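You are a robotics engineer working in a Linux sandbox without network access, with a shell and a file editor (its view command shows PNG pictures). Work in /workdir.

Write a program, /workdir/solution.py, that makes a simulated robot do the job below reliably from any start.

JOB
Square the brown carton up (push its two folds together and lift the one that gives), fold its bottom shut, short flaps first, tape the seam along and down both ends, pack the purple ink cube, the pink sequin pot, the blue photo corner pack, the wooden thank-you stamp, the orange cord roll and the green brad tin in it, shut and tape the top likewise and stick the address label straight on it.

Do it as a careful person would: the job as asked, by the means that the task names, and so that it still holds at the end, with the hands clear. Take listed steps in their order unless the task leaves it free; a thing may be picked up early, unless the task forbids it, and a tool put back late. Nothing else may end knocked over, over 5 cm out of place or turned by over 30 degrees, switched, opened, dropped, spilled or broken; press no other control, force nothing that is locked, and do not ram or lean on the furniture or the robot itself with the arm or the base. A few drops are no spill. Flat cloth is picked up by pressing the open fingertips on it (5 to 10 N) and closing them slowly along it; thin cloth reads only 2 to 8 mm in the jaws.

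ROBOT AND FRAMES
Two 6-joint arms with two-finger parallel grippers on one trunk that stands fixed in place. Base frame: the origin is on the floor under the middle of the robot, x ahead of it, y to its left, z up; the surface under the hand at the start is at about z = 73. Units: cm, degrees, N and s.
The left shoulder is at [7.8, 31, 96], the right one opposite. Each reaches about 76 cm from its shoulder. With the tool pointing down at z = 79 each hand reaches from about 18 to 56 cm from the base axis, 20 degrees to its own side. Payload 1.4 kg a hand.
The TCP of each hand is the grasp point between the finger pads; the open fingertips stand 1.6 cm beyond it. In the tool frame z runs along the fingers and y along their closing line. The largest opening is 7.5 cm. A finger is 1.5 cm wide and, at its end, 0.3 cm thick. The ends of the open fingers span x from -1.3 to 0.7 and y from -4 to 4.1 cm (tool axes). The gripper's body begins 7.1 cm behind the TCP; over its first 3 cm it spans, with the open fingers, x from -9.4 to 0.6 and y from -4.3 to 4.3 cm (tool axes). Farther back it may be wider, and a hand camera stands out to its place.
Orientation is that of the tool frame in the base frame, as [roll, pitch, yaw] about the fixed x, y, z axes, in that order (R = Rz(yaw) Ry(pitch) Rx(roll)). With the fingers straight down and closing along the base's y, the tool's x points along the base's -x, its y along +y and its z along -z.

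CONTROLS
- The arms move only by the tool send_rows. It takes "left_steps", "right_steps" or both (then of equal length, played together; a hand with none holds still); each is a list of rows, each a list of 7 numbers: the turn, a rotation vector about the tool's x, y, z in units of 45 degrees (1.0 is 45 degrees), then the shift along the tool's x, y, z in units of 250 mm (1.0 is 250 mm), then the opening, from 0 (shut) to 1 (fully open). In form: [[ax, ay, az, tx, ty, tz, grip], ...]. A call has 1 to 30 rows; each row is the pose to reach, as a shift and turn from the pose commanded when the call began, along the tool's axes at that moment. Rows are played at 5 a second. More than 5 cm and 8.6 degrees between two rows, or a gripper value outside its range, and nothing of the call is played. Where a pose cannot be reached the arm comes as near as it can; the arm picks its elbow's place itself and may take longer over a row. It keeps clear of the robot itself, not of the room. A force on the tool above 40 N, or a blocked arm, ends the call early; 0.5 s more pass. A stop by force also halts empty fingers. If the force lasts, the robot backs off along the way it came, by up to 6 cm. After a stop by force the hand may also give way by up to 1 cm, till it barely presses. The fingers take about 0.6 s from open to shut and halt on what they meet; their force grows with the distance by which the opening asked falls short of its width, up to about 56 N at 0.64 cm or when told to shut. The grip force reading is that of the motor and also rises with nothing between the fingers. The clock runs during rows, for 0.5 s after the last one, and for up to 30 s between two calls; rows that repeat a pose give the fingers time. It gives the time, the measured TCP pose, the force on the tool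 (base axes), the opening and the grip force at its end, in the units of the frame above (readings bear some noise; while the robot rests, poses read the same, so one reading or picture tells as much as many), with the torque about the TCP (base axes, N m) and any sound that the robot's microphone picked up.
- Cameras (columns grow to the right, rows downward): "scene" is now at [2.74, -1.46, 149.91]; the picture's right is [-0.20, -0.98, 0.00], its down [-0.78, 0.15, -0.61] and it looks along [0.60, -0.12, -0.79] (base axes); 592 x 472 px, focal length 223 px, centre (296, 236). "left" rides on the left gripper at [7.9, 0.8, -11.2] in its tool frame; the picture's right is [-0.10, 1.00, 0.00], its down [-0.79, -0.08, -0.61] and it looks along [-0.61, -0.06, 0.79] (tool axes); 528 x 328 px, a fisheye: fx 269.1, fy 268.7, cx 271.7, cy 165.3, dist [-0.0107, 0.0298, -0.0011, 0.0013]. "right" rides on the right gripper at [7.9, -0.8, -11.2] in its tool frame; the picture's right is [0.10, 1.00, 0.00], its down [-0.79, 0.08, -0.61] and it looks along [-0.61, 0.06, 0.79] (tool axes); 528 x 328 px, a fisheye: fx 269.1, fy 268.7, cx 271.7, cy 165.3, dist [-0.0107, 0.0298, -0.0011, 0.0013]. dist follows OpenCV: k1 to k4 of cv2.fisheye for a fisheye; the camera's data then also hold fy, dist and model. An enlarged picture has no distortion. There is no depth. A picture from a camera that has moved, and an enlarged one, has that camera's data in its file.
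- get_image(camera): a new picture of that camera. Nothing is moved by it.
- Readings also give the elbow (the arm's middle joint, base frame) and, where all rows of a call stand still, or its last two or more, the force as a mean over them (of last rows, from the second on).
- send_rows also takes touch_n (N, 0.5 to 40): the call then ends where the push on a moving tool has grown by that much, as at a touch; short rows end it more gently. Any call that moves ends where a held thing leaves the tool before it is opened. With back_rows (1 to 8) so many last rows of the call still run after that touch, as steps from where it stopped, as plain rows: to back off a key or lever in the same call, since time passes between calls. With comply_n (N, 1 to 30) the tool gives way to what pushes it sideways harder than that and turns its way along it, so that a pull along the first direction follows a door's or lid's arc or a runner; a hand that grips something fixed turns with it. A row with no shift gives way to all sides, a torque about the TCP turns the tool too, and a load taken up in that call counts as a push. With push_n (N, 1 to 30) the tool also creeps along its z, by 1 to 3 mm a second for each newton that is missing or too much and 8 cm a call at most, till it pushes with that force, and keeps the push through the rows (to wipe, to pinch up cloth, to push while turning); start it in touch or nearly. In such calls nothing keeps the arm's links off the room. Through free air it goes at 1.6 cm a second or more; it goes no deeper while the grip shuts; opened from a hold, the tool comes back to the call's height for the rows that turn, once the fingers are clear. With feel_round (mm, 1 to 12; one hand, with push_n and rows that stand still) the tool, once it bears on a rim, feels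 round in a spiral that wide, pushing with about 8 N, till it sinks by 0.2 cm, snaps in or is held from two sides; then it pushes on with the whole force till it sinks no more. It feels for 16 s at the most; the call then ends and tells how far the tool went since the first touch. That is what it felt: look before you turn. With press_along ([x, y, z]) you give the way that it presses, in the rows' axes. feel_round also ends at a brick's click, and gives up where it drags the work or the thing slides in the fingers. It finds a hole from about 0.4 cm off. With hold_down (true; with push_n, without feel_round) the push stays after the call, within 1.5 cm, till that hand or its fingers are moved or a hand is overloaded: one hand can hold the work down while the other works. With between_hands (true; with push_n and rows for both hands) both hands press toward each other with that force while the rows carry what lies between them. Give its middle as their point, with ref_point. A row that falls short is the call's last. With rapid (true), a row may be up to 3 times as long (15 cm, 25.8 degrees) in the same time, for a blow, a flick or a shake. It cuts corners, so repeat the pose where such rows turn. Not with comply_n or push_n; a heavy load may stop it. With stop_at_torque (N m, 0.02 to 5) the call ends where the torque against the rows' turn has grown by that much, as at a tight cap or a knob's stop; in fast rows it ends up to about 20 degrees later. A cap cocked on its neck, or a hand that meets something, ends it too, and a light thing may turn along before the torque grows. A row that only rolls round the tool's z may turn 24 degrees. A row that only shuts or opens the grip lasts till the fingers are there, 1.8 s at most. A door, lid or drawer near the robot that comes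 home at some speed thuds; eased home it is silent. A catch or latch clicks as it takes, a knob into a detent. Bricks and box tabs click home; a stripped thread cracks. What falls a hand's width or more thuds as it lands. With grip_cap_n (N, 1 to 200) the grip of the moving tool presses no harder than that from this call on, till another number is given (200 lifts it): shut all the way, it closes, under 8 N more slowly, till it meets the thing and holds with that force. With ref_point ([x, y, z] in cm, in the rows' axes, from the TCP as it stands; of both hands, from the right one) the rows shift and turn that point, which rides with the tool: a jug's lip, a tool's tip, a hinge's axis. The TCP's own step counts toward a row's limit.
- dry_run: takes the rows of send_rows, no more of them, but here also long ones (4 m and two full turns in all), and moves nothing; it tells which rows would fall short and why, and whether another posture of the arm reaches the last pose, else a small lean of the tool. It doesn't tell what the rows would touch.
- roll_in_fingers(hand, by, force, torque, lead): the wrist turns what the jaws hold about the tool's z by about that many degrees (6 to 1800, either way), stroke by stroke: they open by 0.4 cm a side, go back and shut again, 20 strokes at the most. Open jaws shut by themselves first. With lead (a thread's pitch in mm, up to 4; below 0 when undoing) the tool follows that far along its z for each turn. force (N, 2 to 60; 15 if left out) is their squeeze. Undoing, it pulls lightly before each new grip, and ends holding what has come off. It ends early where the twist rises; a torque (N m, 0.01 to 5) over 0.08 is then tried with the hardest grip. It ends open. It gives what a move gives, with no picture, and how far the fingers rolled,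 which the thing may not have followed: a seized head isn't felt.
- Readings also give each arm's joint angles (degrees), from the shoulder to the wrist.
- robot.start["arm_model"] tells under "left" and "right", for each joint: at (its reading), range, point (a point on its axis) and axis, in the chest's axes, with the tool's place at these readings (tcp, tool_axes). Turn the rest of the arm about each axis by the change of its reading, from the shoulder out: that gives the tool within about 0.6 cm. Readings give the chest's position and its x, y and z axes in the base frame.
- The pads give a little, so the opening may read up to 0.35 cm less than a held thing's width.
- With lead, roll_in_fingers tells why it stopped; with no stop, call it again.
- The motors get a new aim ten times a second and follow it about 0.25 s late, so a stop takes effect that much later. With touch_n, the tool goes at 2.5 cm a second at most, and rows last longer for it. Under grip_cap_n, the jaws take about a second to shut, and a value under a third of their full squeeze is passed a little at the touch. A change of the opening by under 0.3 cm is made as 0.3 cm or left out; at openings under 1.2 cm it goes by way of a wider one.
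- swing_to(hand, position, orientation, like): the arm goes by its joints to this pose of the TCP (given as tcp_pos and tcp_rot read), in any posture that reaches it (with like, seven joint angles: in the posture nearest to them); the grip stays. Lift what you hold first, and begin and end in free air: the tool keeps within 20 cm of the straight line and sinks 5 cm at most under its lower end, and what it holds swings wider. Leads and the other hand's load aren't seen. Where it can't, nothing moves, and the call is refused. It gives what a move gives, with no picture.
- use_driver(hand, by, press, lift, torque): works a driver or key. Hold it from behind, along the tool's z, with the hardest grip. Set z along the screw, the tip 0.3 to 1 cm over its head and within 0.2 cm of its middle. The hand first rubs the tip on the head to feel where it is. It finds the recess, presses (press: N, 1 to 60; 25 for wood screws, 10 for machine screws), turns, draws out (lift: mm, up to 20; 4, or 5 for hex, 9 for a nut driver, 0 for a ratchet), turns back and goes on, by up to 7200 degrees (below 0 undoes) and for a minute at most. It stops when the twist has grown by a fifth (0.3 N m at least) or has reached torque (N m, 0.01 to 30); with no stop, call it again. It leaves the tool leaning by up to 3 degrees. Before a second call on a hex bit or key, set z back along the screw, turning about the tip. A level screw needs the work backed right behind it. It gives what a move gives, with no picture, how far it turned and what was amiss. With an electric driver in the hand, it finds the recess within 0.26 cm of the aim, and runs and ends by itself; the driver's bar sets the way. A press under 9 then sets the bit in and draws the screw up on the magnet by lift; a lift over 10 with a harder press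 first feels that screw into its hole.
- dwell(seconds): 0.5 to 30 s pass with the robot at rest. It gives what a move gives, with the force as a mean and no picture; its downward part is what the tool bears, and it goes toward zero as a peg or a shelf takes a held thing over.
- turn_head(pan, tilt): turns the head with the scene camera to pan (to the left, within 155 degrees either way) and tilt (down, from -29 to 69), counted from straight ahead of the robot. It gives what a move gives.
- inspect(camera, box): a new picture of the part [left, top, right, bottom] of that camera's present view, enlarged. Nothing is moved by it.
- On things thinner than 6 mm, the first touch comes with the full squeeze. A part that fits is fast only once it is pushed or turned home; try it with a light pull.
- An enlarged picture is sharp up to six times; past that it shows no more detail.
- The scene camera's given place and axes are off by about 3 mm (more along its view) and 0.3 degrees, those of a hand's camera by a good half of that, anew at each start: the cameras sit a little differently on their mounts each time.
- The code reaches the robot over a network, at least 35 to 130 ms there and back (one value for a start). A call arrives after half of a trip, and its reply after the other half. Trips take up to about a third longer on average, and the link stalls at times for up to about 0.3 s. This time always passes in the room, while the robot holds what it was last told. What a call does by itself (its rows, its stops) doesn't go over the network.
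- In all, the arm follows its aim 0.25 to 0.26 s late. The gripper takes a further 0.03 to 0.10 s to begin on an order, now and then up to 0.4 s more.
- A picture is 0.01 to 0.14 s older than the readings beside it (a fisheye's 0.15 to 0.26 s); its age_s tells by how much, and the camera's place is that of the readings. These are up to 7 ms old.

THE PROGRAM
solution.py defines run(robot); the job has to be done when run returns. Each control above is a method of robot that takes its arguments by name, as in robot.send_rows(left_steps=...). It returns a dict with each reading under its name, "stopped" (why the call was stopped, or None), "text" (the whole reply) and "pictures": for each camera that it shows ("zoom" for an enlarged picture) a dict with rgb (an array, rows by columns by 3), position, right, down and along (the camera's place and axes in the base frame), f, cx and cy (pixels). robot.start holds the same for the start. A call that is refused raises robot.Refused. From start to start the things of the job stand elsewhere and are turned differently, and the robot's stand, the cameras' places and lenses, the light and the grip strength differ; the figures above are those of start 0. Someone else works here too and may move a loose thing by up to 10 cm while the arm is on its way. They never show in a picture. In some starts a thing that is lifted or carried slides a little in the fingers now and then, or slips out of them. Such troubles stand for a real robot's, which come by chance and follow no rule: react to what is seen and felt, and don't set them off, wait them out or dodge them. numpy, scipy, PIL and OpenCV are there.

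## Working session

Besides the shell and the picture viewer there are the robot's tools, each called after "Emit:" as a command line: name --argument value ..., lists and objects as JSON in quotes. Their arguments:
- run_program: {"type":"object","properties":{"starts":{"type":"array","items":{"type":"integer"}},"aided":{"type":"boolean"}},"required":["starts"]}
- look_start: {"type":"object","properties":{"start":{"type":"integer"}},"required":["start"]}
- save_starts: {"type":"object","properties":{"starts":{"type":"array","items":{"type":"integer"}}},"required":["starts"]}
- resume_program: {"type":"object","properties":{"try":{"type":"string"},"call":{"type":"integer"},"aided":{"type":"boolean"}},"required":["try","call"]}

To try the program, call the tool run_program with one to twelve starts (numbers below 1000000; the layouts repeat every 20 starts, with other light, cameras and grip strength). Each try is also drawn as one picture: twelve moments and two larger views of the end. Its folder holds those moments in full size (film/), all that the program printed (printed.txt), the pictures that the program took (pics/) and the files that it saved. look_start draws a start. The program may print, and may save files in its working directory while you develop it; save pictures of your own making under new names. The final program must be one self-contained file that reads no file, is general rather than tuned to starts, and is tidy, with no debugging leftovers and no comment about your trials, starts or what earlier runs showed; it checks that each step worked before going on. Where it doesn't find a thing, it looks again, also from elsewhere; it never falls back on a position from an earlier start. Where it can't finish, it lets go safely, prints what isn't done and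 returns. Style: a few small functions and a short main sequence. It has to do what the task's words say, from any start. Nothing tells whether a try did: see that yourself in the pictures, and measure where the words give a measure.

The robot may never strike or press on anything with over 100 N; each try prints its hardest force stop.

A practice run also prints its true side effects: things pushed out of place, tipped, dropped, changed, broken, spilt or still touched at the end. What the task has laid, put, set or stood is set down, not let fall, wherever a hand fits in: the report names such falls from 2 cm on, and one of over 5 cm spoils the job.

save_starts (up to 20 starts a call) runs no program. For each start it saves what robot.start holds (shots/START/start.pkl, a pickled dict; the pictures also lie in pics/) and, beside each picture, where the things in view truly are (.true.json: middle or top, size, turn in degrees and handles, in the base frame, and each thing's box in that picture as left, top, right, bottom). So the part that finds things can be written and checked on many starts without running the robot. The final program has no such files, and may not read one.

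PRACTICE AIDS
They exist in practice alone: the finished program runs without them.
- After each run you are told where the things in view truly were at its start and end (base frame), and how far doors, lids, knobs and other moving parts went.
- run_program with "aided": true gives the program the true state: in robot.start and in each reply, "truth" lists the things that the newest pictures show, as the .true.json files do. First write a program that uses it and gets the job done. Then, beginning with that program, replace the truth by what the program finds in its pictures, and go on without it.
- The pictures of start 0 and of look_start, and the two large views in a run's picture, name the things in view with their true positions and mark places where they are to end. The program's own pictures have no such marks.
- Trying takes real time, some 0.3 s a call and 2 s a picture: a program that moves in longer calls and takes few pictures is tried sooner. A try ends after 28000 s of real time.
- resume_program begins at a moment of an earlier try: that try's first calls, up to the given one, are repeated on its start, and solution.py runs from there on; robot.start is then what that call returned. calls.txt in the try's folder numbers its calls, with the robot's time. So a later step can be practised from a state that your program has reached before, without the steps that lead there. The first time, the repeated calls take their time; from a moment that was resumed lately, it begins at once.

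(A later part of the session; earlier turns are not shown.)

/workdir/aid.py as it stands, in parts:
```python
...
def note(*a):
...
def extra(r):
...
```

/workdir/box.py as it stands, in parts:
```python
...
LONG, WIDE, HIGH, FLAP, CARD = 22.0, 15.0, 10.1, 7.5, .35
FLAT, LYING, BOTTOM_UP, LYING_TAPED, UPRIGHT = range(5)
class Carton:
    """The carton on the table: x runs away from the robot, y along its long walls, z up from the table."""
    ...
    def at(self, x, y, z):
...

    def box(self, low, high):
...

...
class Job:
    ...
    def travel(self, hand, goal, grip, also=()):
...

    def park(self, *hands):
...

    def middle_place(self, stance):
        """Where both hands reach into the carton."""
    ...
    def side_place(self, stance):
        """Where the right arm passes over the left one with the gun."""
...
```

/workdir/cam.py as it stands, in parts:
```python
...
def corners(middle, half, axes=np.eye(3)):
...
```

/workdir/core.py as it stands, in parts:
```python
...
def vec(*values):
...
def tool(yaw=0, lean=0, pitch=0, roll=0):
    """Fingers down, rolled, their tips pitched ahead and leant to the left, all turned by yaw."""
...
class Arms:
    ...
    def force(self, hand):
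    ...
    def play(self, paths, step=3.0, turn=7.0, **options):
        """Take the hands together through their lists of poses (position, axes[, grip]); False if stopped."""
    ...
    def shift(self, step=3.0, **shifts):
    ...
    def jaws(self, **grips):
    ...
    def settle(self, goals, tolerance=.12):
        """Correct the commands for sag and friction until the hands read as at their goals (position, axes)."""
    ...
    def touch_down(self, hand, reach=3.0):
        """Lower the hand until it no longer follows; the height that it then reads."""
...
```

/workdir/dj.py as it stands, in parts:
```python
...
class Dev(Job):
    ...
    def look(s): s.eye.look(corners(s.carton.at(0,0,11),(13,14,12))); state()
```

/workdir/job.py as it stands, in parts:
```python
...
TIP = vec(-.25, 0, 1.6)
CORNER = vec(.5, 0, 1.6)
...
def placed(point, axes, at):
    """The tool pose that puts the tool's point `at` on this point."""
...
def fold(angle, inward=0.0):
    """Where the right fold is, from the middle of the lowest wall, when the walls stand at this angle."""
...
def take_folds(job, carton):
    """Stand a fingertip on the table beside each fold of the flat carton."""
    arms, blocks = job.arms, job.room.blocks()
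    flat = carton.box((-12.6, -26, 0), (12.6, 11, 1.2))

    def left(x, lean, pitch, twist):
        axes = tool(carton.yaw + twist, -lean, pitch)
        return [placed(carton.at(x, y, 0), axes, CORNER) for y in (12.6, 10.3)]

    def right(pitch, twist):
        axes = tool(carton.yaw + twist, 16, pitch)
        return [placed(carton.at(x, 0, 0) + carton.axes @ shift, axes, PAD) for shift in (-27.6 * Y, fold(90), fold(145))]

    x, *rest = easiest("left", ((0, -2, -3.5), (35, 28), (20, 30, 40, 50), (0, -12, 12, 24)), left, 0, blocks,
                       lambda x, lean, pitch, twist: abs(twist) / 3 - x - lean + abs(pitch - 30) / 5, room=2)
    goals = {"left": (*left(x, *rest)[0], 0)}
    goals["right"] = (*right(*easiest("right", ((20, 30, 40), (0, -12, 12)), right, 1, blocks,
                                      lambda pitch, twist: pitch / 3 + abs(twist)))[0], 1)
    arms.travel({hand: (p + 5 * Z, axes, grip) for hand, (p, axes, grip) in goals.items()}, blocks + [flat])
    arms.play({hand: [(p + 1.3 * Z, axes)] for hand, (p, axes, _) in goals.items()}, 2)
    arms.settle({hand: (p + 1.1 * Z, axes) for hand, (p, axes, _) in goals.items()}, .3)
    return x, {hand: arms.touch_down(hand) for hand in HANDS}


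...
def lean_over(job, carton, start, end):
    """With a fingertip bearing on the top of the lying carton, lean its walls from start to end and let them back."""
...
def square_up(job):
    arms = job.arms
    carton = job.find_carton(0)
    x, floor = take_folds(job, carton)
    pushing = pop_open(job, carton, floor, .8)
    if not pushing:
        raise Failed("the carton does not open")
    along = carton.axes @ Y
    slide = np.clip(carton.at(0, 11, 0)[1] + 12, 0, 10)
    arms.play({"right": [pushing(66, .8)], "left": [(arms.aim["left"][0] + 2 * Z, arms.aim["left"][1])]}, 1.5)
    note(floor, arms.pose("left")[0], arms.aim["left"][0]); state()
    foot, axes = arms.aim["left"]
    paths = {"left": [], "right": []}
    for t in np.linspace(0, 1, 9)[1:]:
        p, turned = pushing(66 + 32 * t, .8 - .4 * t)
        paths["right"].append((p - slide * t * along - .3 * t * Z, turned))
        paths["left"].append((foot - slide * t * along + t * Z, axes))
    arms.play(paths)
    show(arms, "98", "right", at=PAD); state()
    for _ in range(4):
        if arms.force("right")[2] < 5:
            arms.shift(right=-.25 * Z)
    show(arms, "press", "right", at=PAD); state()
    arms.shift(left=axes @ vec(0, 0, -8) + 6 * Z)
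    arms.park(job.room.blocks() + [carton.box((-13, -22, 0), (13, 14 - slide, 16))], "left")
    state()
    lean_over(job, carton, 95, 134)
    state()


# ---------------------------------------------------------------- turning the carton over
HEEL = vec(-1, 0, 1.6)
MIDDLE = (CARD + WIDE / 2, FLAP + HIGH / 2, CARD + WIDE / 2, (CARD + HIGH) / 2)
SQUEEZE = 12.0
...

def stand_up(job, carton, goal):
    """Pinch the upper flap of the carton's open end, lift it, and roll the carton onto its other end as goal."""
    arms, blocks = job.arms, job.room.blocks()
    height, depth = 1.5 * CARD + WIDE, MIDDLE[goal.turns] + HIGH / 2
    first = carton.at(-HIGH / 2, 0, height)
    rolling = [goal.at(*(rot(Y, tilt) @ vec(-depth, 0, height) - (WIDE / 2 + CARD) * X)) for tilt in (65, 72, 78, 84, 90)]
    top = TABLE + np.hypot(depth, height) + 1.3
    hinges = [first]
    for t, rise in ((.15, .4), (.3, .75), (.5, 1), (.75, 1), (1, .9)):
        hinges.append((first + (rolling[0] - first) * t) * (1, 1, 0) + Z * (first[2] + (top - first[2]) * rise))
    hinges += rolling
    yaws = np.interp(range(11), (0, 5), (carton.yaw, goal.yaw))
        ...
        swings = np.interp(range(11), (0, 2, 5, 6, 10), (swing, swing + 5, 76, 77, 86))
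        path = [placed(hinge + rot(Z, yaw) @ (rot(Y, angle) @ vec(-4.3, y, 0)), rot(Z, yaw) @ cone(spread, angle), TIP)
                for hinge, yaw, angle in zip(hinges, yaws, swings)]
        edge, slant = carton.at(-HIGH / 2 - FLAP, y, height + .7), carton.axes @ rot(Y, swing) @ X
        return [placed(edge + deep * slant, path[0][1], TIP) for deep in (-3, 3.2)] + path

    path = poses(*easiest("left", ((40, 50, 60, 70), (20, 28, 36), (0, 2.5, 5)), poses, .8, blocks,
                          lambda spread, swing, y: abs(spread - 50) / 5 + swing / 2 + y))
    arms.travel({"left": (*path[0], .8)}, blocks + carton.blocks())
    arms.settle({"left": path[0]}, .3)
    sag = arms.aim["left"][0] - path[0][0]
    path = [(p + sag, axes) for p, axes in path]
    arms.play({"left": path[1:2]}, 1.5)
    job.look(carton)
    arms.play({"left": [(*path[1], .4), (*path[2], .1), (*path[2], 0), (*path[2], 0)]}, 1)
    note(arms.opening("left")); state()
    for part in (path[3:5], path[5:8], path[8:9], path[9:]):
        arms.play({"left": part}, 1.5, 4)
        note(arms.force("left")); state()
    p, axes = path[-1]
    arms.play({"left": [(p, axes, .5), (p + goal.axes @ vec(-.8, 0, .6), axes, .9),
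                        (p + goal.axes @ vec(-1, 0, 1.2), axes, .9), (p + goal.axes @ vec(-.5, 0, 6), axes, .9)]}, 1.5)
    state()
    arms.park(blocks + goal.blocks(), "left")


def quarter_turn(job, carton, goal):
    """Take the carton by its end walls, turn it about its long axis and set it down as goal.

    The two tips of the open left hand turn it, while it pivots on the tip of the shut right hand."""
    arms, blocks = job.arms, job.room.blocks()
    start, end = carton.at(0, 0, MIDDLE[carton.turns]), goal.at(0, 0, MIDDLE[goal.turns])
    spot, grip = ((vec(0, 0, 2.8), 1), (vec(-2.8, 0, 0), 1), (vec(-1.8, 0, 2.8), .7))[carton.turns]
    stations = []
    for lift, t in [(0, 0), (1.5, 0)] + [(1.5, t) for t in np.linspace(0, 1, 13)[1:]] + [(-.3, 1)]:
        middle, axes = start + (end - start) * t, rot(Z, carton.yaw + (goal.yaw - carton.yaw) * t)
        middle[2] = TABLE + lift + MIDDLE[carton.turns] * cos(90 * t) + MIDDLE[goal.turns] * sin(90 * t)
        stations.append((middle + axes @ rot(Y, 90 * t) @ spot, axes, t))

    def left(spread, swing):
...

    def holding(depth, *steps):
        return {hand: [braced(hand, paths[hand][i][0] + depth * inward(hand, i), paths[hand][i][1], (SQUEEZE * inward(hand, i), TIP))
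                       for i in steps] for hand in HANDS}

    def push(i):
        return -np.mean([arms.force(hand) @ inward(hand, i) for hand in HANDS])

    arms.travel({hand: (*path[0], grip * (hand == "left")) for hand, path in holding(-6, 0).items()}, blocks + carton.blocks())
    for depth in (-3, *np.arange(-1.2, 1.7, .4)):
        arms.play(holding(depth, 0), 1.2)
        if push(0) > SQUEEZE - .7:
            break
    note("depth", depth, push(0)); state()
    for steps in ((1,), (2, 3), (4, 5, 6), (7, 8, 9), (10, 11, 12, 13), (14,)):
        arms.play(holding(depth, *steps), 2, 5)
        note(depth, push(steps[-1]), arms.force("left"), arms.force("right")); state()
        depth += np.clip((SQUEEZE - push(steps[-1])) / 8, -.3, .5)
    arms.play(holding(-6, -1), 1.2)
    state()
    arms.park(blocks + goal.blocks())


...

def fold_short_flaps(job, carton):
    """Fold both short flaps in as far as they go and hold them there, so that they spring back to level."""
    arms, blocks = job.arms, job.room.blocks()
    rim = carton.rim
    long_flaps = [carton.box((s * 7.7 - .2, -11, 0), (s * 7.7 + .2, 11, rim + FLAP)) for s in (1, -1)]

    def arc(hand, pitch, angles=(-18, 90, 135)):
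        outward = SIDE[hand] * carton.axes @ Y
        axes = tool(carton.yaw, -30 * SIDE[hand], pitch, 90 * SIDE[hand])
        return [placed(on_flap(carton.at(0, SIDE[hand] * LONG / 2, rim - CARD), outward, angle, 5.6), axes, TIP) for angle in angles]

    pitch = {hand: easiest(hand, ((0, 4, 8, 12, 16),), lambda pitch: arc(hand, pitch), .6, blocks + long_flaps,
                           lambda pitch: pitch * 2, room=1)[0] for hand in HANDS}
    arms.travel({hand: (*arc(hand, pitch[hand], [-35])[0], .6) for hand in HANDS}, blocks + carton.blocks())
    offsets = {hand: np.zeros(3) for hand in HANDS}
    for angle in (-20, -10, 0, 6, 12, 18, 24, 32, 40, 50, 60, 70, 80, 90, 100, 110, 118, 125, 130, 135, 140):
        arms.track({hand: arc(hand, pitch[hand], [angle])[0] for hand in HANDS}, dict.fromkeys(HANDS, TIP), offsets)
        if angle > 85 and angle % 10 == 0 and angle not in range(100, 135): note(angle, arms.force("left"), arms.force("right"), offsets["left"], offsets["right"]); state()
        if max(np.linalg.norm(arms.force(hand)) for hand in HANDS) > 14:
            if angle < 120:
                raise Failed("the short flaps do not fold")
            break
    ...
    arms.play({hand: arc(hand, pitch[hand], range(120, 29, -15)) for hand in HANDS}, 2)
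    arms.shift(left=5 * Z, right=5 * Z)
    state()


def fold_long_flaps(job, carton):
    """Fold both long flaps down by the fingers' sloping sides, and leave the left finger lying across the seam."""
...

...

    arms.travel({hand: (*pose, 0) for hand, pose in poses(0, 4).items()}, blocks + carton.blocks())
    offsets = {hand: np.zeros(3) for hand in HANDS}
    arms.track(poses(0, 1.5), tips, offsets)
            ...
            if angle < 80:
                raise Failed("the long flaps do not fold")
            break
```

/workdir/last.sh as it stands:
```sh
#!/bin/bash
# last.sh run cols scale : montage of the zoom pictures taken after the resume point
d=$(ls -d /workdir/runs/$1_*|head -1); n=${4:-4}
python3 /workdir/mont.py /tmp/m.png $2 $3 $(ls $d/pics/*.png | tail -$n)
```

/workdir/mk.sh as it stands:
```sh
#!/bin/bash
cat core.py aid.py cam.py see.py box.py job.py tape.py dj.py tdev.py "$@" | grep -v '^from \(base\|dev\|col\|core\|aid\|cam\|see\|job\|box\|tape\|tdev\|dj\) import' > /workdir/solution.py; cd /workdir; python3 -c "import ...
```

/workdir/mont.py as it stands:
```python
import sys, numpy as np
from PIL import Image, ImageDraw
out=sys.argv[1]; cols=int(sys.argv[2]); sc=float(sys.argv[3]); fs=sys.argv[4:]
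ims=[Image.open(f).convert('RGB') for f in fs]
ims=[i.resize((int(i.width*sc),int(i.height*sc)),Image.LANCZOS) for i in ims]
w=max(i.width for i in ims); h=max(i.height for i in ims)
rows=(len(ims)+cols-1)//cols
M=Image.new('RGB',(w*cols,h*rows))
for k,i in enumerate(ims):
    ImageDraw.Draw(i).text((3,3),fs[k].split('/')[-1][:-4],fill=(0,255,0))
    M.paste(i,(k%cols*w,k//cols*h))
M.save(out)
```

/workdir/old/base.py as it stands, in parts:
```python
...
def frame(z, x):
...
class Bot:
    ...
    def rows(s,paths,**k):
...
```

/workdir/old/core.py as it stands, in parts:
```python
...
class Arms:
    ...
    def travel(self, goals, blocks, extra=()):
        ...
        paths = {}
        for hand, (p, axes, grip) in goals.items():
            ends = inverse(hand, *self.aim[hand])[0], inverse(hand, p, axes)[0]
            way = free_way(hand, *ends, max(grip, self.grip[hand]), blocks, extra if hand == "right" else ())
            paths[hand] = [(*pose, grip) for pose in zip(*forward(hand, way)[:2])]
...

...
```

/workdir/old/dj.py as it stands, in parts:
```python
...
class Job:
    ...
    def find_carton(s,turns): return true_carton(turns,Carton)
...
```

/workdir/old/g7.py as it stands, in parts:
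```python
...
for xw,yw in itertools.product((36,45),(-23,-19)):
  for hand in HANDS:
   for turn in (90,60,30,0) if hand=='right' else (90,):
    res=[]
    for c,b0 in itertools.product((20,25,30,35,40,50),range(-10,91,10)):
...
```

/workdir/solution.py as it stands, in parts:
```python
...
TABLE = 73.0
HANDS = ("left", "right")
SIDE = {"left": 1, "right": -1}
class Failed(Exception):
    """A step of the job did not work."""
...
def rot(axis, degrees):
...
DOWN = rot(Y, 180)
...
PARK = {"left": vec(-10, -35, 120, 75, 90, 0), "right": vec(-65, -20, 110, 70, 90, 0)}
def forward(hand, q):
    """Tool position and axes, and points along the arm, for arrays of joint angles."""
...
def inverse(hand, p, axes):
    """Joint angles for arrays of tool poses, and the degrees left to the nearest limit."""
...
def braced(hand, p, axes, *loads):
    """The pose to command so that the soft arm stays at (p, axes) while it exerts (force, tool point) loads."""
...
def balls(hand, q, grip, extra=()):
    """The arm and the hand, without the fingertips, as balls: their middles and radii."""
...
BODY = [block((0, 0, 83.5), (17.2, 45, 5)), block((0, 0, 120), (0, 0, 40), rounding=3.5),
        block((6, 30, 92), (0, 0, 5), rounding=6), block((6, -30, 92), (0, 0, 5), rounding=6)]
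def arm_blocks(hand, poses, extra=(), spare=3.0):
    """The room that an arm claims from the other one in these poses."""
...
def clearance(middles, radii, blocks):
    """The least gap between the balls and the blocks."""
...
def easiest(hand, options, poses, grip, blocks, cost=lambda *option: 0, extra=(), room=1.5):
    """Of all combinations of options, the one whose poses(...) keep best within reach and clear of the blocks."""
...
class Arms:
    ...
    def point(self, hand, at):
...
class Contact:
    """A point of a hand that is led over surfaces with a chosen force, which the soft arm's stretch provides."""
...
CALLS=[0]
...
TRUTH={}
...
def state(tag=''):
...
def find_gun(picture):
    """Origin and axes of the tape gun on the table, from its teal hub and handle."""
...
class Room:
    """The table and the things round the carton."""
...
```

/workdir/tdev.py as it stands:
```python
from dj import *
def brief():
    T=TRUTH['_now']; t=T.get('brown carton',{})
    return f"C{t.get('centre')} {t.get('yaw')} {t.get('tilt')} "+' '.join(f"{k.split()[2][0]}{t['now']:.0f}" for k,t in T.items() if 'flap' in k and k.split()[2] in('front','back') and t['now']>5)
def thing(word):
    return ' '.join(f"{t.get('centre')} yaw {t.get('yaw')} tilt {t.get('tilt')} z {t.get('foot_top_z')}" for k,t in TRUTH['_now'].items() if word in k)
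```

View /tmp/m.png

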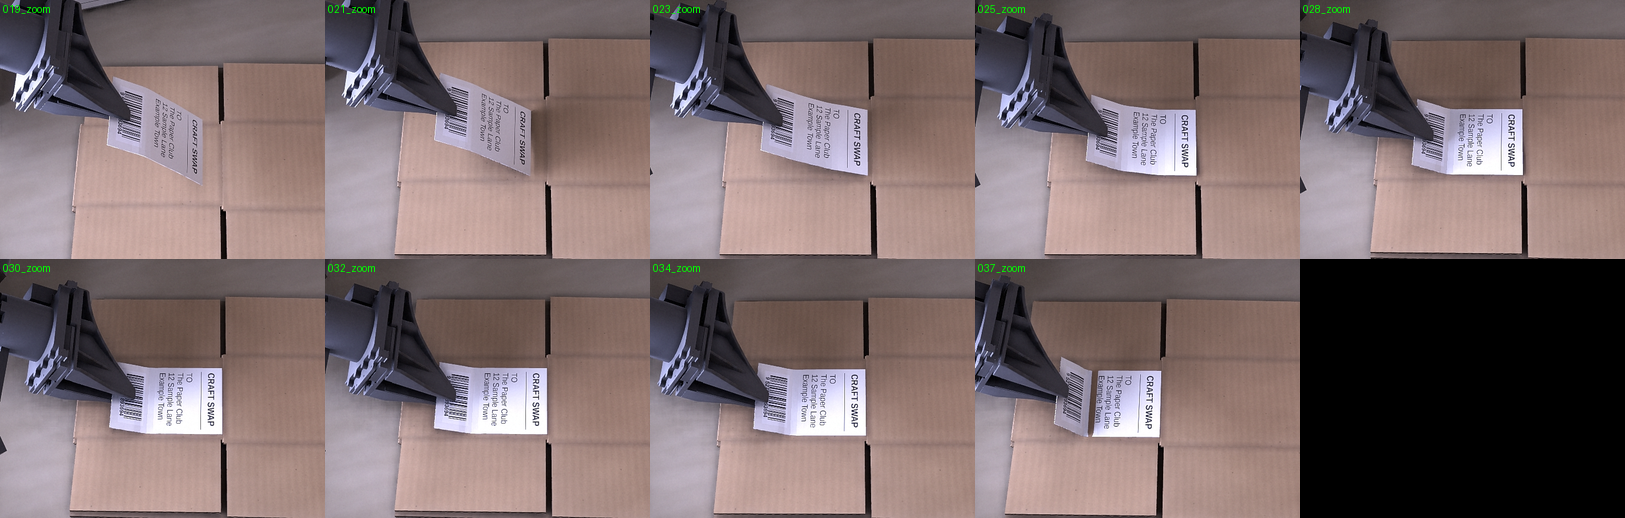

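```bash
cd /workdir; cat > t1.py <<'E'
from tdev import *
def run(robot):
    job=Dev(robot,'074_start1',22); arms=job.arms; c=job.carton
    def pic(q): job.eye.look(corners(q,(7,9,4))); note(thing('address'),brief(),arms.force('left'),arms.force('right'),*extra(arms.reading))
    spot=c.at(0,5,1.1)
    R=tool(c.yaw,35,0)
    g=placed(c.at(0,1,1.1+3),R,TIP)
    job.travel('right',g,0); arms.settle({'right':g}); arms.shift(right=-1.5*Z); arms.touch_down('right'); arms.shift(right=-.6*Z); pic(spot-3*Y)
    arms.jaws(left=.15)
    for d in (.7,.7,.7,.7,1.5):
        arms.shift(1,left=c.axes@vec(0,d,.5*d)); pic(spot-3*Y)
    arms.shift(left=6*Z); 
    arms.shift(right=3*Z); pic(spot-3*Y)
    for y in (3,5.3):
        arms.play({'right':[placed(c.at(0,y,1.1+2),R,TIP)]}); arms.shift(right=-1*Z); arms.touch_down('right'); arms.shift(right=3*Z); pic(spot-3*Y)
E
./mk.sh t1.py
```

```text
(no output)
```

Emit:
resume_program --try "074_start1" --call 22 --aided true

```text
start 1: the program ran to its end; ended at 68 s after 37 calls; force stops 0; side effects: none; picture: runs/075_start1/film.png
truly, at the start (base frame, cm): brown carton middle [41.7, -12.7, 73.2], turned -106.0 degrees; purple ink cube middle [35.2, 30.9, 74.6], turned -102.0 degrees; brown carton inside top [37.4, -11.5, 80.8], turned -106.0 degrees; pink sequin pot middle [34.1, 23.4, 74.8], turned -97.0 degrees; blue photo corner pack middle [33.0, 15.9, 74.7], turned -101.0 degrees; wooden thank-you stamp middle [42.7, 29.8, 74.7], turned -96.0 degrees; orange cord roll middle [41.6, 22.3, 74.9], turned -100.0 degrees; green brad tin middle [40.5, 14.8, 74.5], turned -95.0 degrees; address label middle [55.6, 11.2, 80.5], turned -80.0 degrees; brown carton left bottom flap middle [34.5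, -7.0, 73.8], turned to 0.0 degrees (shut 90.0, open 0.0); brown carton front bottom flap middle [33.2, -10.2, 73.2], turned to 0.0 degrees (shut 90.0, open 0.0); brown carton left wall middle [42.7, -9.3, 73.8], turned to 2.0 degrees (shut 90.0, open 0.0); brown carton back bottom flap middle [29.0, -24.6, 74.1], turned to 0.0 degrees (shut 90.0, open 0.0); supplies tray middle [37.9, 22.8, 73.5], turned -98.0 degrees; brown carton back wall middle [37.5, -27.1, 74.1], turned to 178.0 degrees (shut 90.0, open 0.0); brown carton left top flap middle [50.8, -11.7, 73.8], turned to 0.0 degrees (shut 90.0, open 0.0)
truly, at the end (base frame, cm): brown carton middle [41.8, -12.8, 73.2], turned -107.0 degrees; purple ink cube middle [35.2, 30.9, 74.6], turned -102.0 degrees; brown carton inside top [37.6, -11.5, 80.8], turned -107.0 degrees; pink sequin pot middle [34.1, 23.4, 74.8], turned -97.0 degrees; blue photo corner pack middle [33.0, 15.9, 74.7], turned -101.0 degrees; wooden thank-you stamp middle [42.7, 29.8, 74.7], turned -96.0 degrees; orange cord roll middle [41.6, 22.3, 74.9], turned -100.0 degrees; green brad tin middle [40.5, 14.8, 74.5], turned -95.0 degrees; address label middle [42.0, -10.9, 74.1], turned 163.0 degrees; brown carton left wall middle [42.8, -9.4, 73.8], turned to 2.0 degrees (shut 90.0, open 0.0); brown carton left bottom flap middle [34.7, -7.0, 73.8], turned to 0.0 degrees (shut 90.0, open 0.0); brown carton left top flap middle [51.0, -11.9, 73.8], turned to 0.1 degrees (shut 90.0, open 0.0); brown carton front bottom flap middle [33.3, -10.2, 73.2], turned to 0.0 degrees (shut 90.0, open 0.0); brown carton front top flap middle [50.3, -15.3, 73.2], turned to 0.3 degrees (shut 90.0, open 0.0); brown carton back wall middle [37.5, -27.1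, 74.1], turned to 178.0 degrees (shut 90.0, open 0.0); label feeder middle [58.2, 11.6, 76.7], turned -80.0 degrees
truly, parts that move: brown carton left bottom flap turns from 90 (shut) to 0 (open) degrees: 0 at the start, 0 to 0 on the way, 0 at the end; brown carton front bottom flap turns from 90 (shut) to 0 (open) degrees: 0 at the start, 0 to 0 on the way, 0 at the end; brown carton left wall turns from 90 (shut) to 0 (open) degrees: 2 at the start, 2 to 2 on the way, 2 at the end; brown carton back bottom flap turns from 90 (shut) to 0 (open) degrees: 0 at the start, 0 to 0 on the way, 0 at the end; brown carton back wall turns from 90 (shut) to 0 (open) degrees: 178 at the start, 178 to 178 on the way, 178 at the end; brown carton left top flap turns from 90 (shut) to 0 (open) degrees: 0 at the start, 0 to 0.1 on the way, 0.1 at the end; brown carton front top flap turns from 90 (shut) to 0 (open) degrees: 0 at the start, 0 to 0.3 on the way, 0.3 at the end; window handle turns from 0 (shut) to 90 (open) degrees: 0 at the start, 0 to 0 on the way, 0 at the end
[22] TIGHT way right -0.3 23
[31] [41.9, -11.2, 75.0] yaw 163.0 tilt 2 z [74.0, 75.9] C[41.8, -12.9, 73.2] -107.0 0  [-2.   0.7  2.1] [-0.6 -5.4 11.6]
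[34] [41.9, -11.0, 74.5] yaw 163.0 tilt 2 z [74.0, 75.0] C[41.8, -12.8, 73.2] -107.0 0  [ 1.4 -1.  -0.1] [-1.3 -2.4  9.2]
[36] [42.0, -10.9, 74.4] yaw 163.0 tilt 2 z [74.0, 74.9] C[41.8, -12.8, 73.2] -107.0 0  [ 1.7 -1.1 -2. ] [-2.3 -2.7  8.3] the left wrist leant on something, up to 5 N
[38] [42.0, -10.9, 74.4] yaw 163.0 tilt 2 z [74.0, 74.8] C[41.8, -12.8, 73.2] -107.0 0  [ 0.3 -1.5 -0.9] [-0.4 -3.3  9.3] the left wrist leant on something, up to 6 N
[40] [42.0, -10.9, 74.2] yaw 163.0 tilt 2 z [74.0, 74.3] C[41.8, -12.8, 73.2] -107.0 0  [-2.8 -2.4  0.5] [-0.6 -3.2  9.3]
[42] [42.0, -10.9, 74.2] yaw 163.0 tilt 2 z [74.0, 74.3] C[41.8, -12.8, 73.2] -107.0 0  [-1.2 -1.4  0.5] [-1.3 -3.5  9.4]
[45] [42.0, -10.9, 74.1] yaw 163.0 tilt 2 z [73.9, 74.3] C[41.8, -12.8, 73.2] -107.0 0  [ 0.7 -0.1 -0.7] [-0.1 -1.  -0.4]
[52] [42.0, -10.9, 74.1] yaw 163.0 tilt 2 z [73.9, 74.3] C[41.8, -12.8, 73.2] -107.0 0  [-0.2 -0.5 -0.2] [ 2.8 -0.3 -0.9]
[59] [42.0, -10.9, 74.1] yaw 163.0 tilt 2 z [73.9, 74.3] C[41.8, -12.8, 73.2] -107.0 0  [ 1.3 -0.7  0.4] [ 0.8  0.2 -1.8]
```

```bash
cd /workdir; ./last.sh 075 5 0.55 9
```

```text
(no output)
```

View /tmp/m.png

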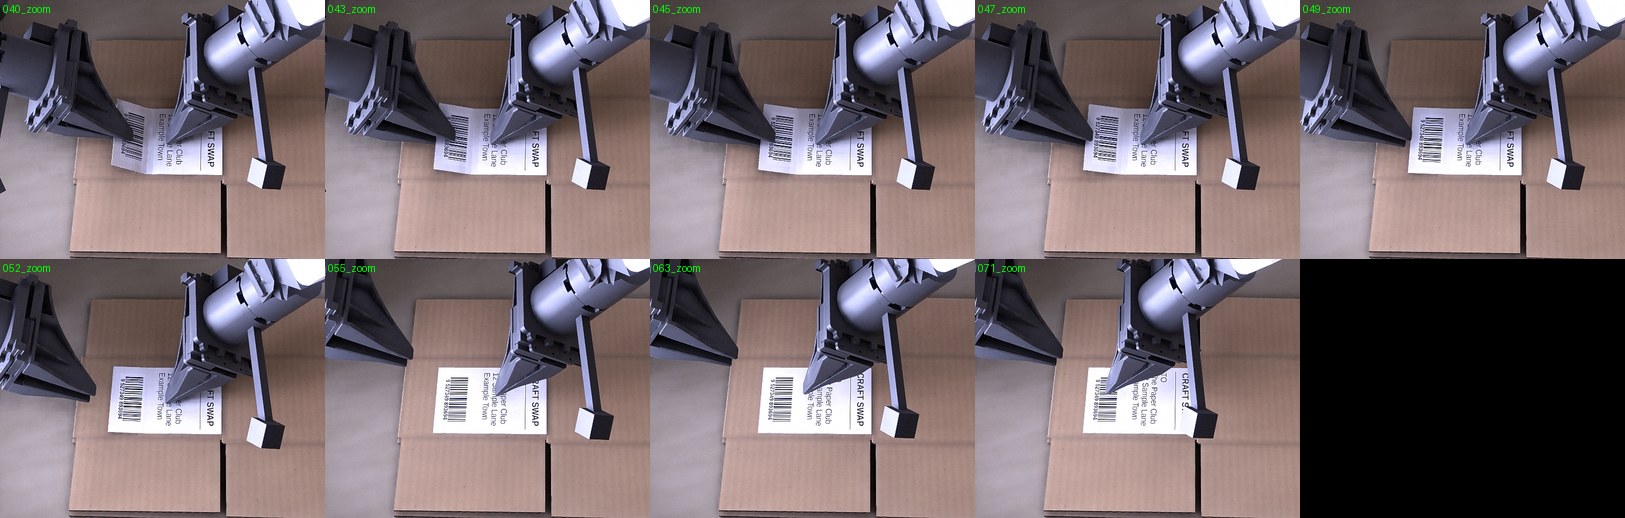

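```bash
cd /workdir
python3 - <<'E'
s=open('job.py').read()
def rep(a,b,n=1):
    global s
    assert s.count(a)>=1,a
    s=s.replace(a,b)
rep('''    flat = carton.box((-12.6, -26, 0), (12.6, 11, 1.2))
''','')
rep('''    arms.travel({hand: (p + 5 * Z, axes, grip) for hand, (p, axes, grip) in goals.items()}, blocks + [flat])
''','''    for hand, (p, axes, grip) in goals.items():
        job.travel(hand, (p + 5 * Z, axes), grip)
''')
rep("    carton = job.find_carton(0)\n","    carton = job.carton\n")
rep('''    arms.park(job.room.blocks() + [carton.box((-13, -22, 0), (13, 14 - slide, 16))], "left")
''','''    job.carton = Carton(*carton.at(0, -slide, 0)[:2], carton.yaw, LYING)
    job.park("left")
''')
rep('''    lean_over(job, carton, 95, 134)
    state()
''','''    lean_over(job, carton, 95, 134)
    job.park("right")
    job.locate(job.carton)
''')
rep("MIDDLE = (CARD + WIDE / 2, FLAP + HIGH / 2, CARD + WIDE / 2, (CARD + HIGH) / 2)",
    "MIDDLE = {BOTTOM_UP: FLAP + HIGH / 2, LYING_TAPED: CARD + WIDE / 2, UPRIGHT: (CARD + HIGH) / 2}")
rep('''def stand_up(job, carton, goal):''','def stand_up(job, goal):')
rep('''    arms, blocks = job.arms, job.room.blocks()
    height, depth = 1.5 * CARD + WIDE, MIDDLE[goal.turns] + HIGH / 2''','''    arms, carton, blocks = job.arms, job.carton, job.room.blocks()
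    height, depth = 1.5 * CARD + WIDE, MIDDLE[goal.stance] + HIGH / 2''')
rep('''    arms.travel({"left": (*path[0], .8)}, blocks + carton.blocks())
''','''    job.travel("left", path[0], .8)
''')
rep("    job.look(carton)\n","")
rep('''    arms.park(blocks + goal.blocks(), "left")
''','''    job.carton = goal
    job.park("left")
    job.locate(goal)
''')
rep("def quarter_turn(job, carton, goal):","def quarter_turn(job, goal):")
rep('''    arms, blocks = job.arms, job.room.blocks()
    start, end = carton.at(0, 0, MIDDLE[carton.turns]), goal.at(0, 0, MIDDLE[goal.turns])
    spot, grip = ((vec(0, 0, 2.8), 1), (vec(-2.8, 0, 0), 1), (vec(-1.8, 0, 2.8), .7))[carton.turns]
''','''    arms, carton, blocks = job.arms, job.carton, job.room.blocks()
    start, end = carton.at(0, 0, MIDDLE[carton.stance]), goal.at(0, 0, MIDDLE[goal.stance])
    spot, grip = vec(-2.8, 0, 0), 1
''')
rep("MIDDLE[carton.turns]","MIDDLE[carton.stance]"); rep("MIDDLE[goal.turns]","MIDDLE[goal.stance]")
rep('''    arms.travel({hand: (*path[0], grip * (hand == "left")) for hand, path in holding(-6, 0).items()}, blocks + carton.blocks())
''','''    for hand, path in holding(-6, 0).items():
        job.travel(hand, path[0], grip * (hand == "left"))
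''')
rep('''    arms.park(blocks + goal.blocks())
''','''    job.carton = goal
    job.park()
    job.locate(goal)


def slide(job, goal):
    """Pinch the near long flap and slide the carton over the table to the goal."""
    arms = job.arms
    for _ in range(3):
        carton = job.carton
        if np.linalg.norm(carton.foot - goal.foot) < 1.5 and abs(carton.yaw - goal.yaw) < 4:
            return

        def poses(lean, roll):
            return [placed(place.at(-(WIDE + CARD) / 2, 0, place.rim + FLAP + z), tool(place.yaw, lean, 0, roll), TIP)
                    for place, z in ((carton, 3), (carton, -2.8), (goal, -2.8), (goal, 3))]

        path = poses(*easiest("right", ((0, 15, -15, 30), (90, -90)), poses, .7, job.room.blocks(), lambda lean, roll: abs(lean) / 3))
        job.travel("right", path[0], .7)
        arms.settle({"right": path[0]}, .3)
        sag = arms.aim["right"][0] - path[0][0]
        path = [(p + sag, axes) for p, axes in path]
        arms.play({"right": path[1:2]}, 1.5)
        arms.jaws(right=0)
        arms.play({"right": path[2:3]}, 1, 3)
        arms.jaws(right=.5)
        arms.play({"right": path[3:]}, 1.5)
        job.carton = goal
        job.park("right")
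        job.locate(goal)
    raise Failed("the carton does not slide into place")
''')
rep("def fold_short_flaps(job, carton):","def fold_short_flaps(job):")
rep('''    arms, blocks = job.arms, job.room.blocks()
    rim = carton.rim''','''    arms, carton, blocks = job.arms, job.carton, job.room.blocks()
    rim = carton.rim''')
rep('''    arms.travel({hand: (*arc(hand, pitch[hand], [-35])[0], .6) for hand in HANDS}, blocks + carton.blocks())
''','''    for hand in HANDS:
        job.travel(hand, arc(hand, pitch[hand], [-35])[0], .6)
''')
rep('''    arms.shift(left=5 * Z, right=5 * Z)
    state()
''','''    arms.shift(left=3 * Z, right=3 * Z)
    job.park()
    job.locate(carton)
''')
rep("def fold_long_flaps(job, carton):","def fold_long_flaps(job):")
rep('''    arms, blocks = job.arms, job.room.blocks()
    tips =''','''    arms, carton = job.arms, job.carton
    tips =''')
rep('''    arms.travel({hand: (*pose, 0) for hand, pose in poses(0, 4).items()}, blocks + carton.blocks())
''','''    for hand, pose in poses(0, 3).items():
        job.travel(hand, pose, 0)
''')
rep('''                raise Failed("the long flaps do not fold")
            break
''','''                raise Failed("the long flaps do not fold")
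            break
    carton.shut = True
''')
open('job.py','w').write(s)
E
cat > tape.py <<'E'
from job import *


# ---------------------------------------------------------------- the tape gun

WORKING_GRIP, GRIP_PLACE = rot(Y, -18) @ DOWN @ rot(Z, 180), vec(-5.2, -1.7, 2.7)
ROLLER, ROLLER_RADIUS = vec(14.1, -5, 2.85), 1.25
GUN_PARTS = ((3.7, .85, 5.8), (13.5, -4.5, 2.8), (-10, -1.7, 1.8), (-14, -1.7, 1.8))
FIRST_TILT, FAR_TILT = 12, -44


def in_hand(point, grip=WORKING_GRIP):
    """A point of the gun in the frame of the tool that holds it."""
    return grip.T @ (point - GRIP_PLACE)


def at_gun(gun, grip):
    """The right hand's poses above the handle of a lying gun and round it."""
    origin, axes = gun
    return [(origin + axes @ (GRIP_PLACE - back * grip @ Z), axes @ grip) for back in (6, 0)]


def take_gun(job, grip):
    """Take the gun by its handle, close to the roll, and lift it."""
    arms = job.arms
    for _ in range(4):
        above, down = at_gun(job.locate_gun(), grip)
        job.travel("right", above, .8)
        arms.settle({"right": above})
        arms.shift(1.5, right=down[0] - above[0])
        arms.jaws(right=0)
        note("gun", arms.opening("right"))
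        if 1.8 < arms.opening("right") < 2.7 and arms.shift(1, right=4 * Z) and arms.shift(1.5, right=4 * Z):
            job.room.gun = None
            arms.load["right"] = [(*in_hand(vec(x, y, 2.85), grip), radius) for x, y, radius in GUN_PARTS]
            return
        arms.jaws(right=.8)
        arms.shift(right=5 * Z)
        job.park("right")
    raise Failed("the tape gun does not stay in the hand")


def lay_gun(job, grip, gun):
    arms = job.arms
    above, (p, axes) = at_gun(gun, grip)
    job.travel("right", (p + 8 * Z, axes), 0)
    arms.play({"right": [(p + 2 * Z, axes)]}, 1.5)
    arms.play({"right": [(p, axes)]}, .5)
    arms.jaws(right=.7)
    arms.play({"right": [above]}, 1.5)
    job.room.gun, arms.load["right"] = gun, ()
    job.park("right")


def move_gun(job, goal):
    """Set the gun elsewhere on the table, by a grip that leaves the wrist room to turn."""
    def poses(pitch):
        return at_gun(job.room.gun, tool(pitch=pitch)) + at_gun(goal, tool(pitch=pitch))

    grip = tool(pitch=easiest("right", ((18, 24, 30, 36),), poses, .8, job.blocks()[:1], lambda pitch: pitch / 3)[0])
    take_gun(job, grip)
    lay_gun(job, grip, goal)


def gun_stand(job):
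    """A free place where the wrist can take the gun by the working grip."""
    things = [job.room.card, *job.side_place(LYING).blocks()]

    def gun(x, y, yaw):
        return vec(job.room.edge + x, y, TABLE), rot(Z, yaw)

    def poses(*place):
        return at_gun(gun(*place), WORKING_GRIP) + at_gun(gun(*place), tool(pitch=24))

    def crowding(*place):
        origin, axes = gun(*place)
        parts = np.array(GUN_PARTS)
        return max(0, 9 - clearance(origin + parts * (1, 1, 0) @ axes.T + 3 * Z, parts[:, 2], things)) * 8

    return gun(*easiest("right", (range(8, 21, 3), range(-64, -47, 2), range(25, 61, 5)), poses, .8, BODY, crowding))


# ---------------------------------------------------------------- taping

def press_top(job, spot, axes, grip, force):
    """Press the left fingertips on a spot of the shut carton's top."""
    arms, carton = job.arms, job.carton
    p, _ = placed(carton.at(*spot, carton.top), axes, CORNER)
    job.travel("left", (p + 3 * Z, axes), grip)
    arms.settle({"left": (p + 1.5 * Z, axes)})
    p, push = arms.aim["left"][0] - 1.5 * Z, 0
    for _ in range(8):
        arms.play({"left": [braced("left", p, axes, (-push * Z, CORNER))]}, 1)
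        note("press", push, arms.aim["left"][0] - p, arms.point("left", CORNER) - carton.at(*spot, carton.top), arms.force("left"), brief())
        if abs(arms.force("left")[2] - force) < 2:
            return
        push += np.clip(.7 * (force - arms.force("left")[2]), -5, 7)


def release(job, by):
    arms = job.arms
    p, axes = arms.pose("left")
    arms.play({"left": [(p + Z, axes), (p + by, axes)]}, 1.5)


def hold_seam(job):
    """While the right finger keeps the flaps down, set the left fingertips astride the seam; then free the right hand."""
    arms, carton = job.arms, job.carton
    release(job, carton.axes @ vec(0, 3, 5))

    def poses(twist, lean):
        return [placed(carton.at(0, 5.5, carton.top), tool(carton.yaw + twist, -lean, 0, 90), CORNER)]

    _, axes = poses(*easiest("left", ((0, 10, 20, 30), range(34, 63, 4)), poses, .35, job.blocks(), lambda twist, lean: twist / 3 + lean / 4))[0]
    press_top(job, (0, 5.5), axes, .35, 22)
    arms.shift(right=carton.axes @ vec(0, -3, 6))
    job.park("right")


def gun_pose(carton, y, z, tilt, roller=in_hand(ROLLER), grip=WORKING_GRIP):
    """The right hand's pose for the roller's middle at y and z over the seam, the gun's nose tilted ahead."""
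    axes = carton.axes @ rot(X, tilt) @ np.column_stack([-Z, -Y, -X]) @ grip
    return placed(carton.at(0, y, carton.top + z), axes, roller)


def steady(job):
    """Hold the carton down by its near edge, under the way that the right arm takes to the left end."""
    carton = job.carton
    way = [gun_pose(carton, *station) for station in
           ((-2, 1.25, FIRST_TILT), (4, 1.25, -15), (10, 1.25, FAR_TILT), (12.6, -1, FAR_TILT), (12.6, -5, FAR_TILT))]
    blocks = job.blocks() + [carton.box((-3, -11, 0), (3, 14, 40))] + arm_blocks("right", way, spare=4)

    def poses(y, azimuth, elevation, roll):
        return [placed(carton.at(-5.3, y, carton.top + .2), tool(azimuth, 0, 90 - elevation, roll), TIP)]

    options = (-3, 0, 3, 6), range(-50, 11, 10), (13, 18, 24, 30), range(-30, 136, 15)
    best = easiest("left", options, poses, 0, blocks, lambda y, azimuth, elevation, roll: -elevation / 5 - y, room=2)
    press_top(job, (-5.3, best[0]), poses(*best)[0][1], 0, 18)


def tape_seam(job):
    """Run the gun up the right end, along the seam and down the left end, and cut the tape."""
    arms, carton = job.arms, job.carton
    job.travel("right", gun_pose(carton, -8, 4.5, FIRST_TILT), 0)
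    at, grip = job.locate_roller()
    roller = Contact(arms, "right", at, (4.2 * Z, in_hand(vec(2, .3, 2.85))))
    end = LONG / 2 + CARD + ROLLER_RADIUS

    def go(y, z, tilt, force=(0, 0), drag=(0, 0), **options):
        error = roller.go(gun_pose(carton, y, z, tilt, at, grip), carton.axes @ vec(0, *force), carton.axes @ vec(0, *drag), **options)
        note(round(y, 1), z, error @ carton.axes, "mis", roller.misread @ carton.axes, "F", (arms.force("right") + 4.2 * Z).round(), *extra(arms.reading), brief()[:25])
        return error @ carton.axes

    for y, z, force in ((-15, 3, 0), (-15, -5, 0), (-15, -5, 0), (-end, -5, 2), (-end, -5, 4), (-end, -5, 7)):
        go(y, z, FIRST_TILT, (force, 0), touching=False)
    for z in np.arange(-4.2, 4, .8):
        if go(-end, z, FIRST_TILT, (7, 0), touching=False)[1] > 1.8:
            break
    for z, force in ((3.2, 0), (3.2, 0), (1.25, 3), (1.25, 8)):
        go(-10.2, z, FIRST_TILT, (0, -force))
    for y in np.arange(-8.8, -1, 1.4):
        go(y, 1.25, FIRST_TILT, (0, -8), (1.2, 0))
    release(job, carton.axes @ vec(0, 6, 5))
    steady(job)
    job.look()
    for y in np.arange(-.6, 15, 1.2):
        if go(y, 1.25, np.interp(y, (-2, 10), (FIRST_TILT, FAR_TILT)), (0, -8), (1.2, 0), touching=y < 9)[2] < -.9:
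            break
    for y, force in ((y + 1, 0), (y + 1, 0), (end, 2), (end, 4), (end, 6)):
        go(y, -.8, FAR_TILT, (-force, 0), touching=False)
    for z in np.arange(-1.5, -5.1, -.7):
        go(end, z, FAR_TILT, (-6, 0), touching=False)
    for tilt in range(FAR_TILT + 6, -5, 6):
        go(end, z, tilt, (-6, 0), touching=False)
E
cat >> dj.py <<'E'
    def locate_gun(s):
        s.room.gun=find_gun(s.eye.look(corners(s.room.gun[0]+3*Z,(24,22,3)))); return s.room.gun
    def locate_roller(s):
        p,R=s.arms.pose('right')
        pic=s.eye.look(corners(p+R@in_hand(vec(7,-2,2.85)),(7,9,11)))
        pickle.dump(dict(pic=pic,pose=(p,R),truth=TRUTH['_now']),open(f'gun{CALLS[0]}.pkl','wb'))
        return in_hand(ROLLER),WORKING_GRIP
E
cat > off.py <<'E'
"""offline reach check: python3 off.py [layouts]"""
import sys,builtins,pickle,re
src=open('solution.py').read(); G={}; exec(src,G); globals().update(G)
LOG=[]
def note(*a):
    if a[0]=='easiest':
        if a[4]<6 or a[6]<1 or V: LOG.append(f'{STAGE[0]}: easiest {a[1][0]} {tuple(map(float,a[2]))} m{a[4]:.0f} g{a[6]:.1f}')
    elif a[0]=='TIGHT way' and a[3] not in (0,23): LOG.append(f'{STAGE[0]}: tight {a[1]} {a[2]:.1f} @{a[3]}')
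STAGE=['']; WORST={}
class FakeArms(Arms):
    def __init__(s):
        s.aim={h:forward(h,PARK[h])[:2] for h in HANDS}; s.grip=dict.fromkeys(HANDS,1.); s.load=dict.fromkeys(HANDS,()); s.reading={'text':''}; s.f=0
    def call(s,name,**k): return {'stopped':None,'text':''}
    def pose(s,h): return s.aim[h]
    def opening(s,h): return 2.2
    def heard(s,x): return True
    def force(s,h):
        import inspect
        f=inspect.stack()[1]
        if f.function=='press_top': return Z*f.frame.f_locals['push']*1.4
        if f.function=='push' or f.function=='<listcomp>': return Y*SIDE[h]*12
        return np.zeros(3)
    def touch_down(s,h,reach=3): s.shift(**{h:-1.1*Z}); return s.aim[h][0][2]
def check_rows(rows):
    B={}
    for h in HANDS:
        r=rows.get(h,[(*A.aim[h],A.grip[h])]); q,m=inverse(h,np.array([x[0] for x in r]),np.array([x[1] for x in r]))
        if h in rows:
            k=(STAGE[0],h[0]+' margin'); i=m.argmin()
            if m[i]<WORST.get(k,(3,))[0]: WORST[k]=(m[i],r[i][0].round(),q[i].round())
        B[h]=balls(h,q,r[-1][2],A.load[h])
        if h in rows:
            g=clearance(*balls(h,q,r[-1][2]),J.room.blocks()); k=(STAGE[0],h[0]+' room'); i=g.argmin()
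            if g[i]<WORST.get(k,(.5,))[0]: WORST[k]=(g[i],r[i][0].round(),int(np.argmin([clearance(*balls(h,q[i],r[-1][2]),[b]) for b in J.room.blocks()])))
    d=(np.linalg.norm(B['left'][0][:,:,None]-B['right'][0][:,None],axis=-1)-B['left'][1][:,None]-B['right'][1]).min(); k=(STAGE[0],'arms')
    if d<WORST.get(k,(4.5,))[0]: WORST[k]=(d,)
for k in ('state','show','brief','wall_angle'): G[k]=lambda *a,**k:''
G['extra']=lambda r:[]; G['note']=note; G['check_rows']=check_rows; G['TRUTH']['brown carton inside']={'top':[0,0,0]}
class Fake(Job):
    def locate(s,g): s.carton=Carton(*g.foot[:2],g.yaw,g.stance,g.shut); return s.carton
    def look(s): pass
    def locate_gun(s): return s.room.gun
    def locate_roller(s): return in_hand(ROLLER),WORKING_GRIP
exec(open('offplan.py').read())
V='-v' in sys.argv
for i in [int(a) for a in sys.argv[1:] if a.isdigit()] or range(20):
    d=pickle.load(open(f'rooms/r{i}.pkl','rb')); J=Fake(); J.arms=A=FakeArms(); J.room=Room.__new__(Room); J.room.__dict__.update(d['room']); J.truth=d['truth']
    x,y,yaw=J.room.flat[0]; J.carton=Carton(*(vec(x,y,0)+rot(Z,yaw)@vec(0,7.5,0))[:2],yaw,FLAT)
    LOG.clear(); WORST.clear()
    for name,f in plan(J):
        STAGE[0]=name
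        try: f()
        except Failed as e: LOG.append(f'{name}: FAILED {e}')
    print('== layout',i,'edge',J.room.edge)
    for l in LOG: print('  ',l)
    for k,v in WORST.items(): print('  ',*k,round(v[0],1),*v[1:])
E
cat > offplan.py <<'E'
def plan(j):
    def popped(job,carton,floor,level):
        start,axes=job.arms.aim['right']; start=start+.5*Z; along=carton.axes@Y
        return lambda angle,by:(start+carton.axes@(fold(angle)-fold(2))+(by+1.5)*along,axes)
    G['pop_open']=popped
    def seal(n):
        yield n+'short',lambda: fold_short_flaps(j)
        yield n+'slide',lambda: slide(j,j.side_place(j.carton.stance))
        yield n+'long',lambda: fold_long_flaps(j)
        yield n+'hold',lambda: hold_seam(j)
        stand=j.room.gun
        yield n+'gun',lambda: take_gun(j,WORKING_GRIP)
        yield n+'tape',lambda: tape_seam(j)
        def reset():
            j.arms.aim={h:forward(h,PARK[h])[:2] for h in HANDS}; lay_gun(j,WORKING_GRIP,stand)
        yield n+'lay',reset
    yield 'square',lambda: square_up(j)
    yield 'stand',lambda: stand_up(j,j.middle_place(BOTTOM_UP))
    yield 'movegun',lambda: move_gun(j,gun_stand(j))
    yield from seal('1')
    yield 'turn',lambda: quarter_turn(j,Carton(j.carton.foot[0]+2,-21,-8,LYING_TAPED))
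    yield 'stand2',lambda: stand_up(j,j.middle_place(UPRIGHT))
    yield from seal('2')
E
echo "def run(robot): pass" > t0.py; ./mk.sh t0.py; time python3 off.py 0 1 17
```

```text
Traceback (most recent call last):
  File "/workdir/off.py", line 52, in <module>
    try: f()
         ~^^
  File "<string>", line 18, in <lambda>
  File "<string>", line 742, in stand_up
  File "/workdir/off.py", line 6, in note
    if a[0]=='easiest':
       ^^^^^^^^^^^^^^^
ValueError: The truth value of an array with more than one element is ambiguous. Use a.any() or a.all()

real	0m5.387s
user	0m5.095s
sys	0m0.105s
```

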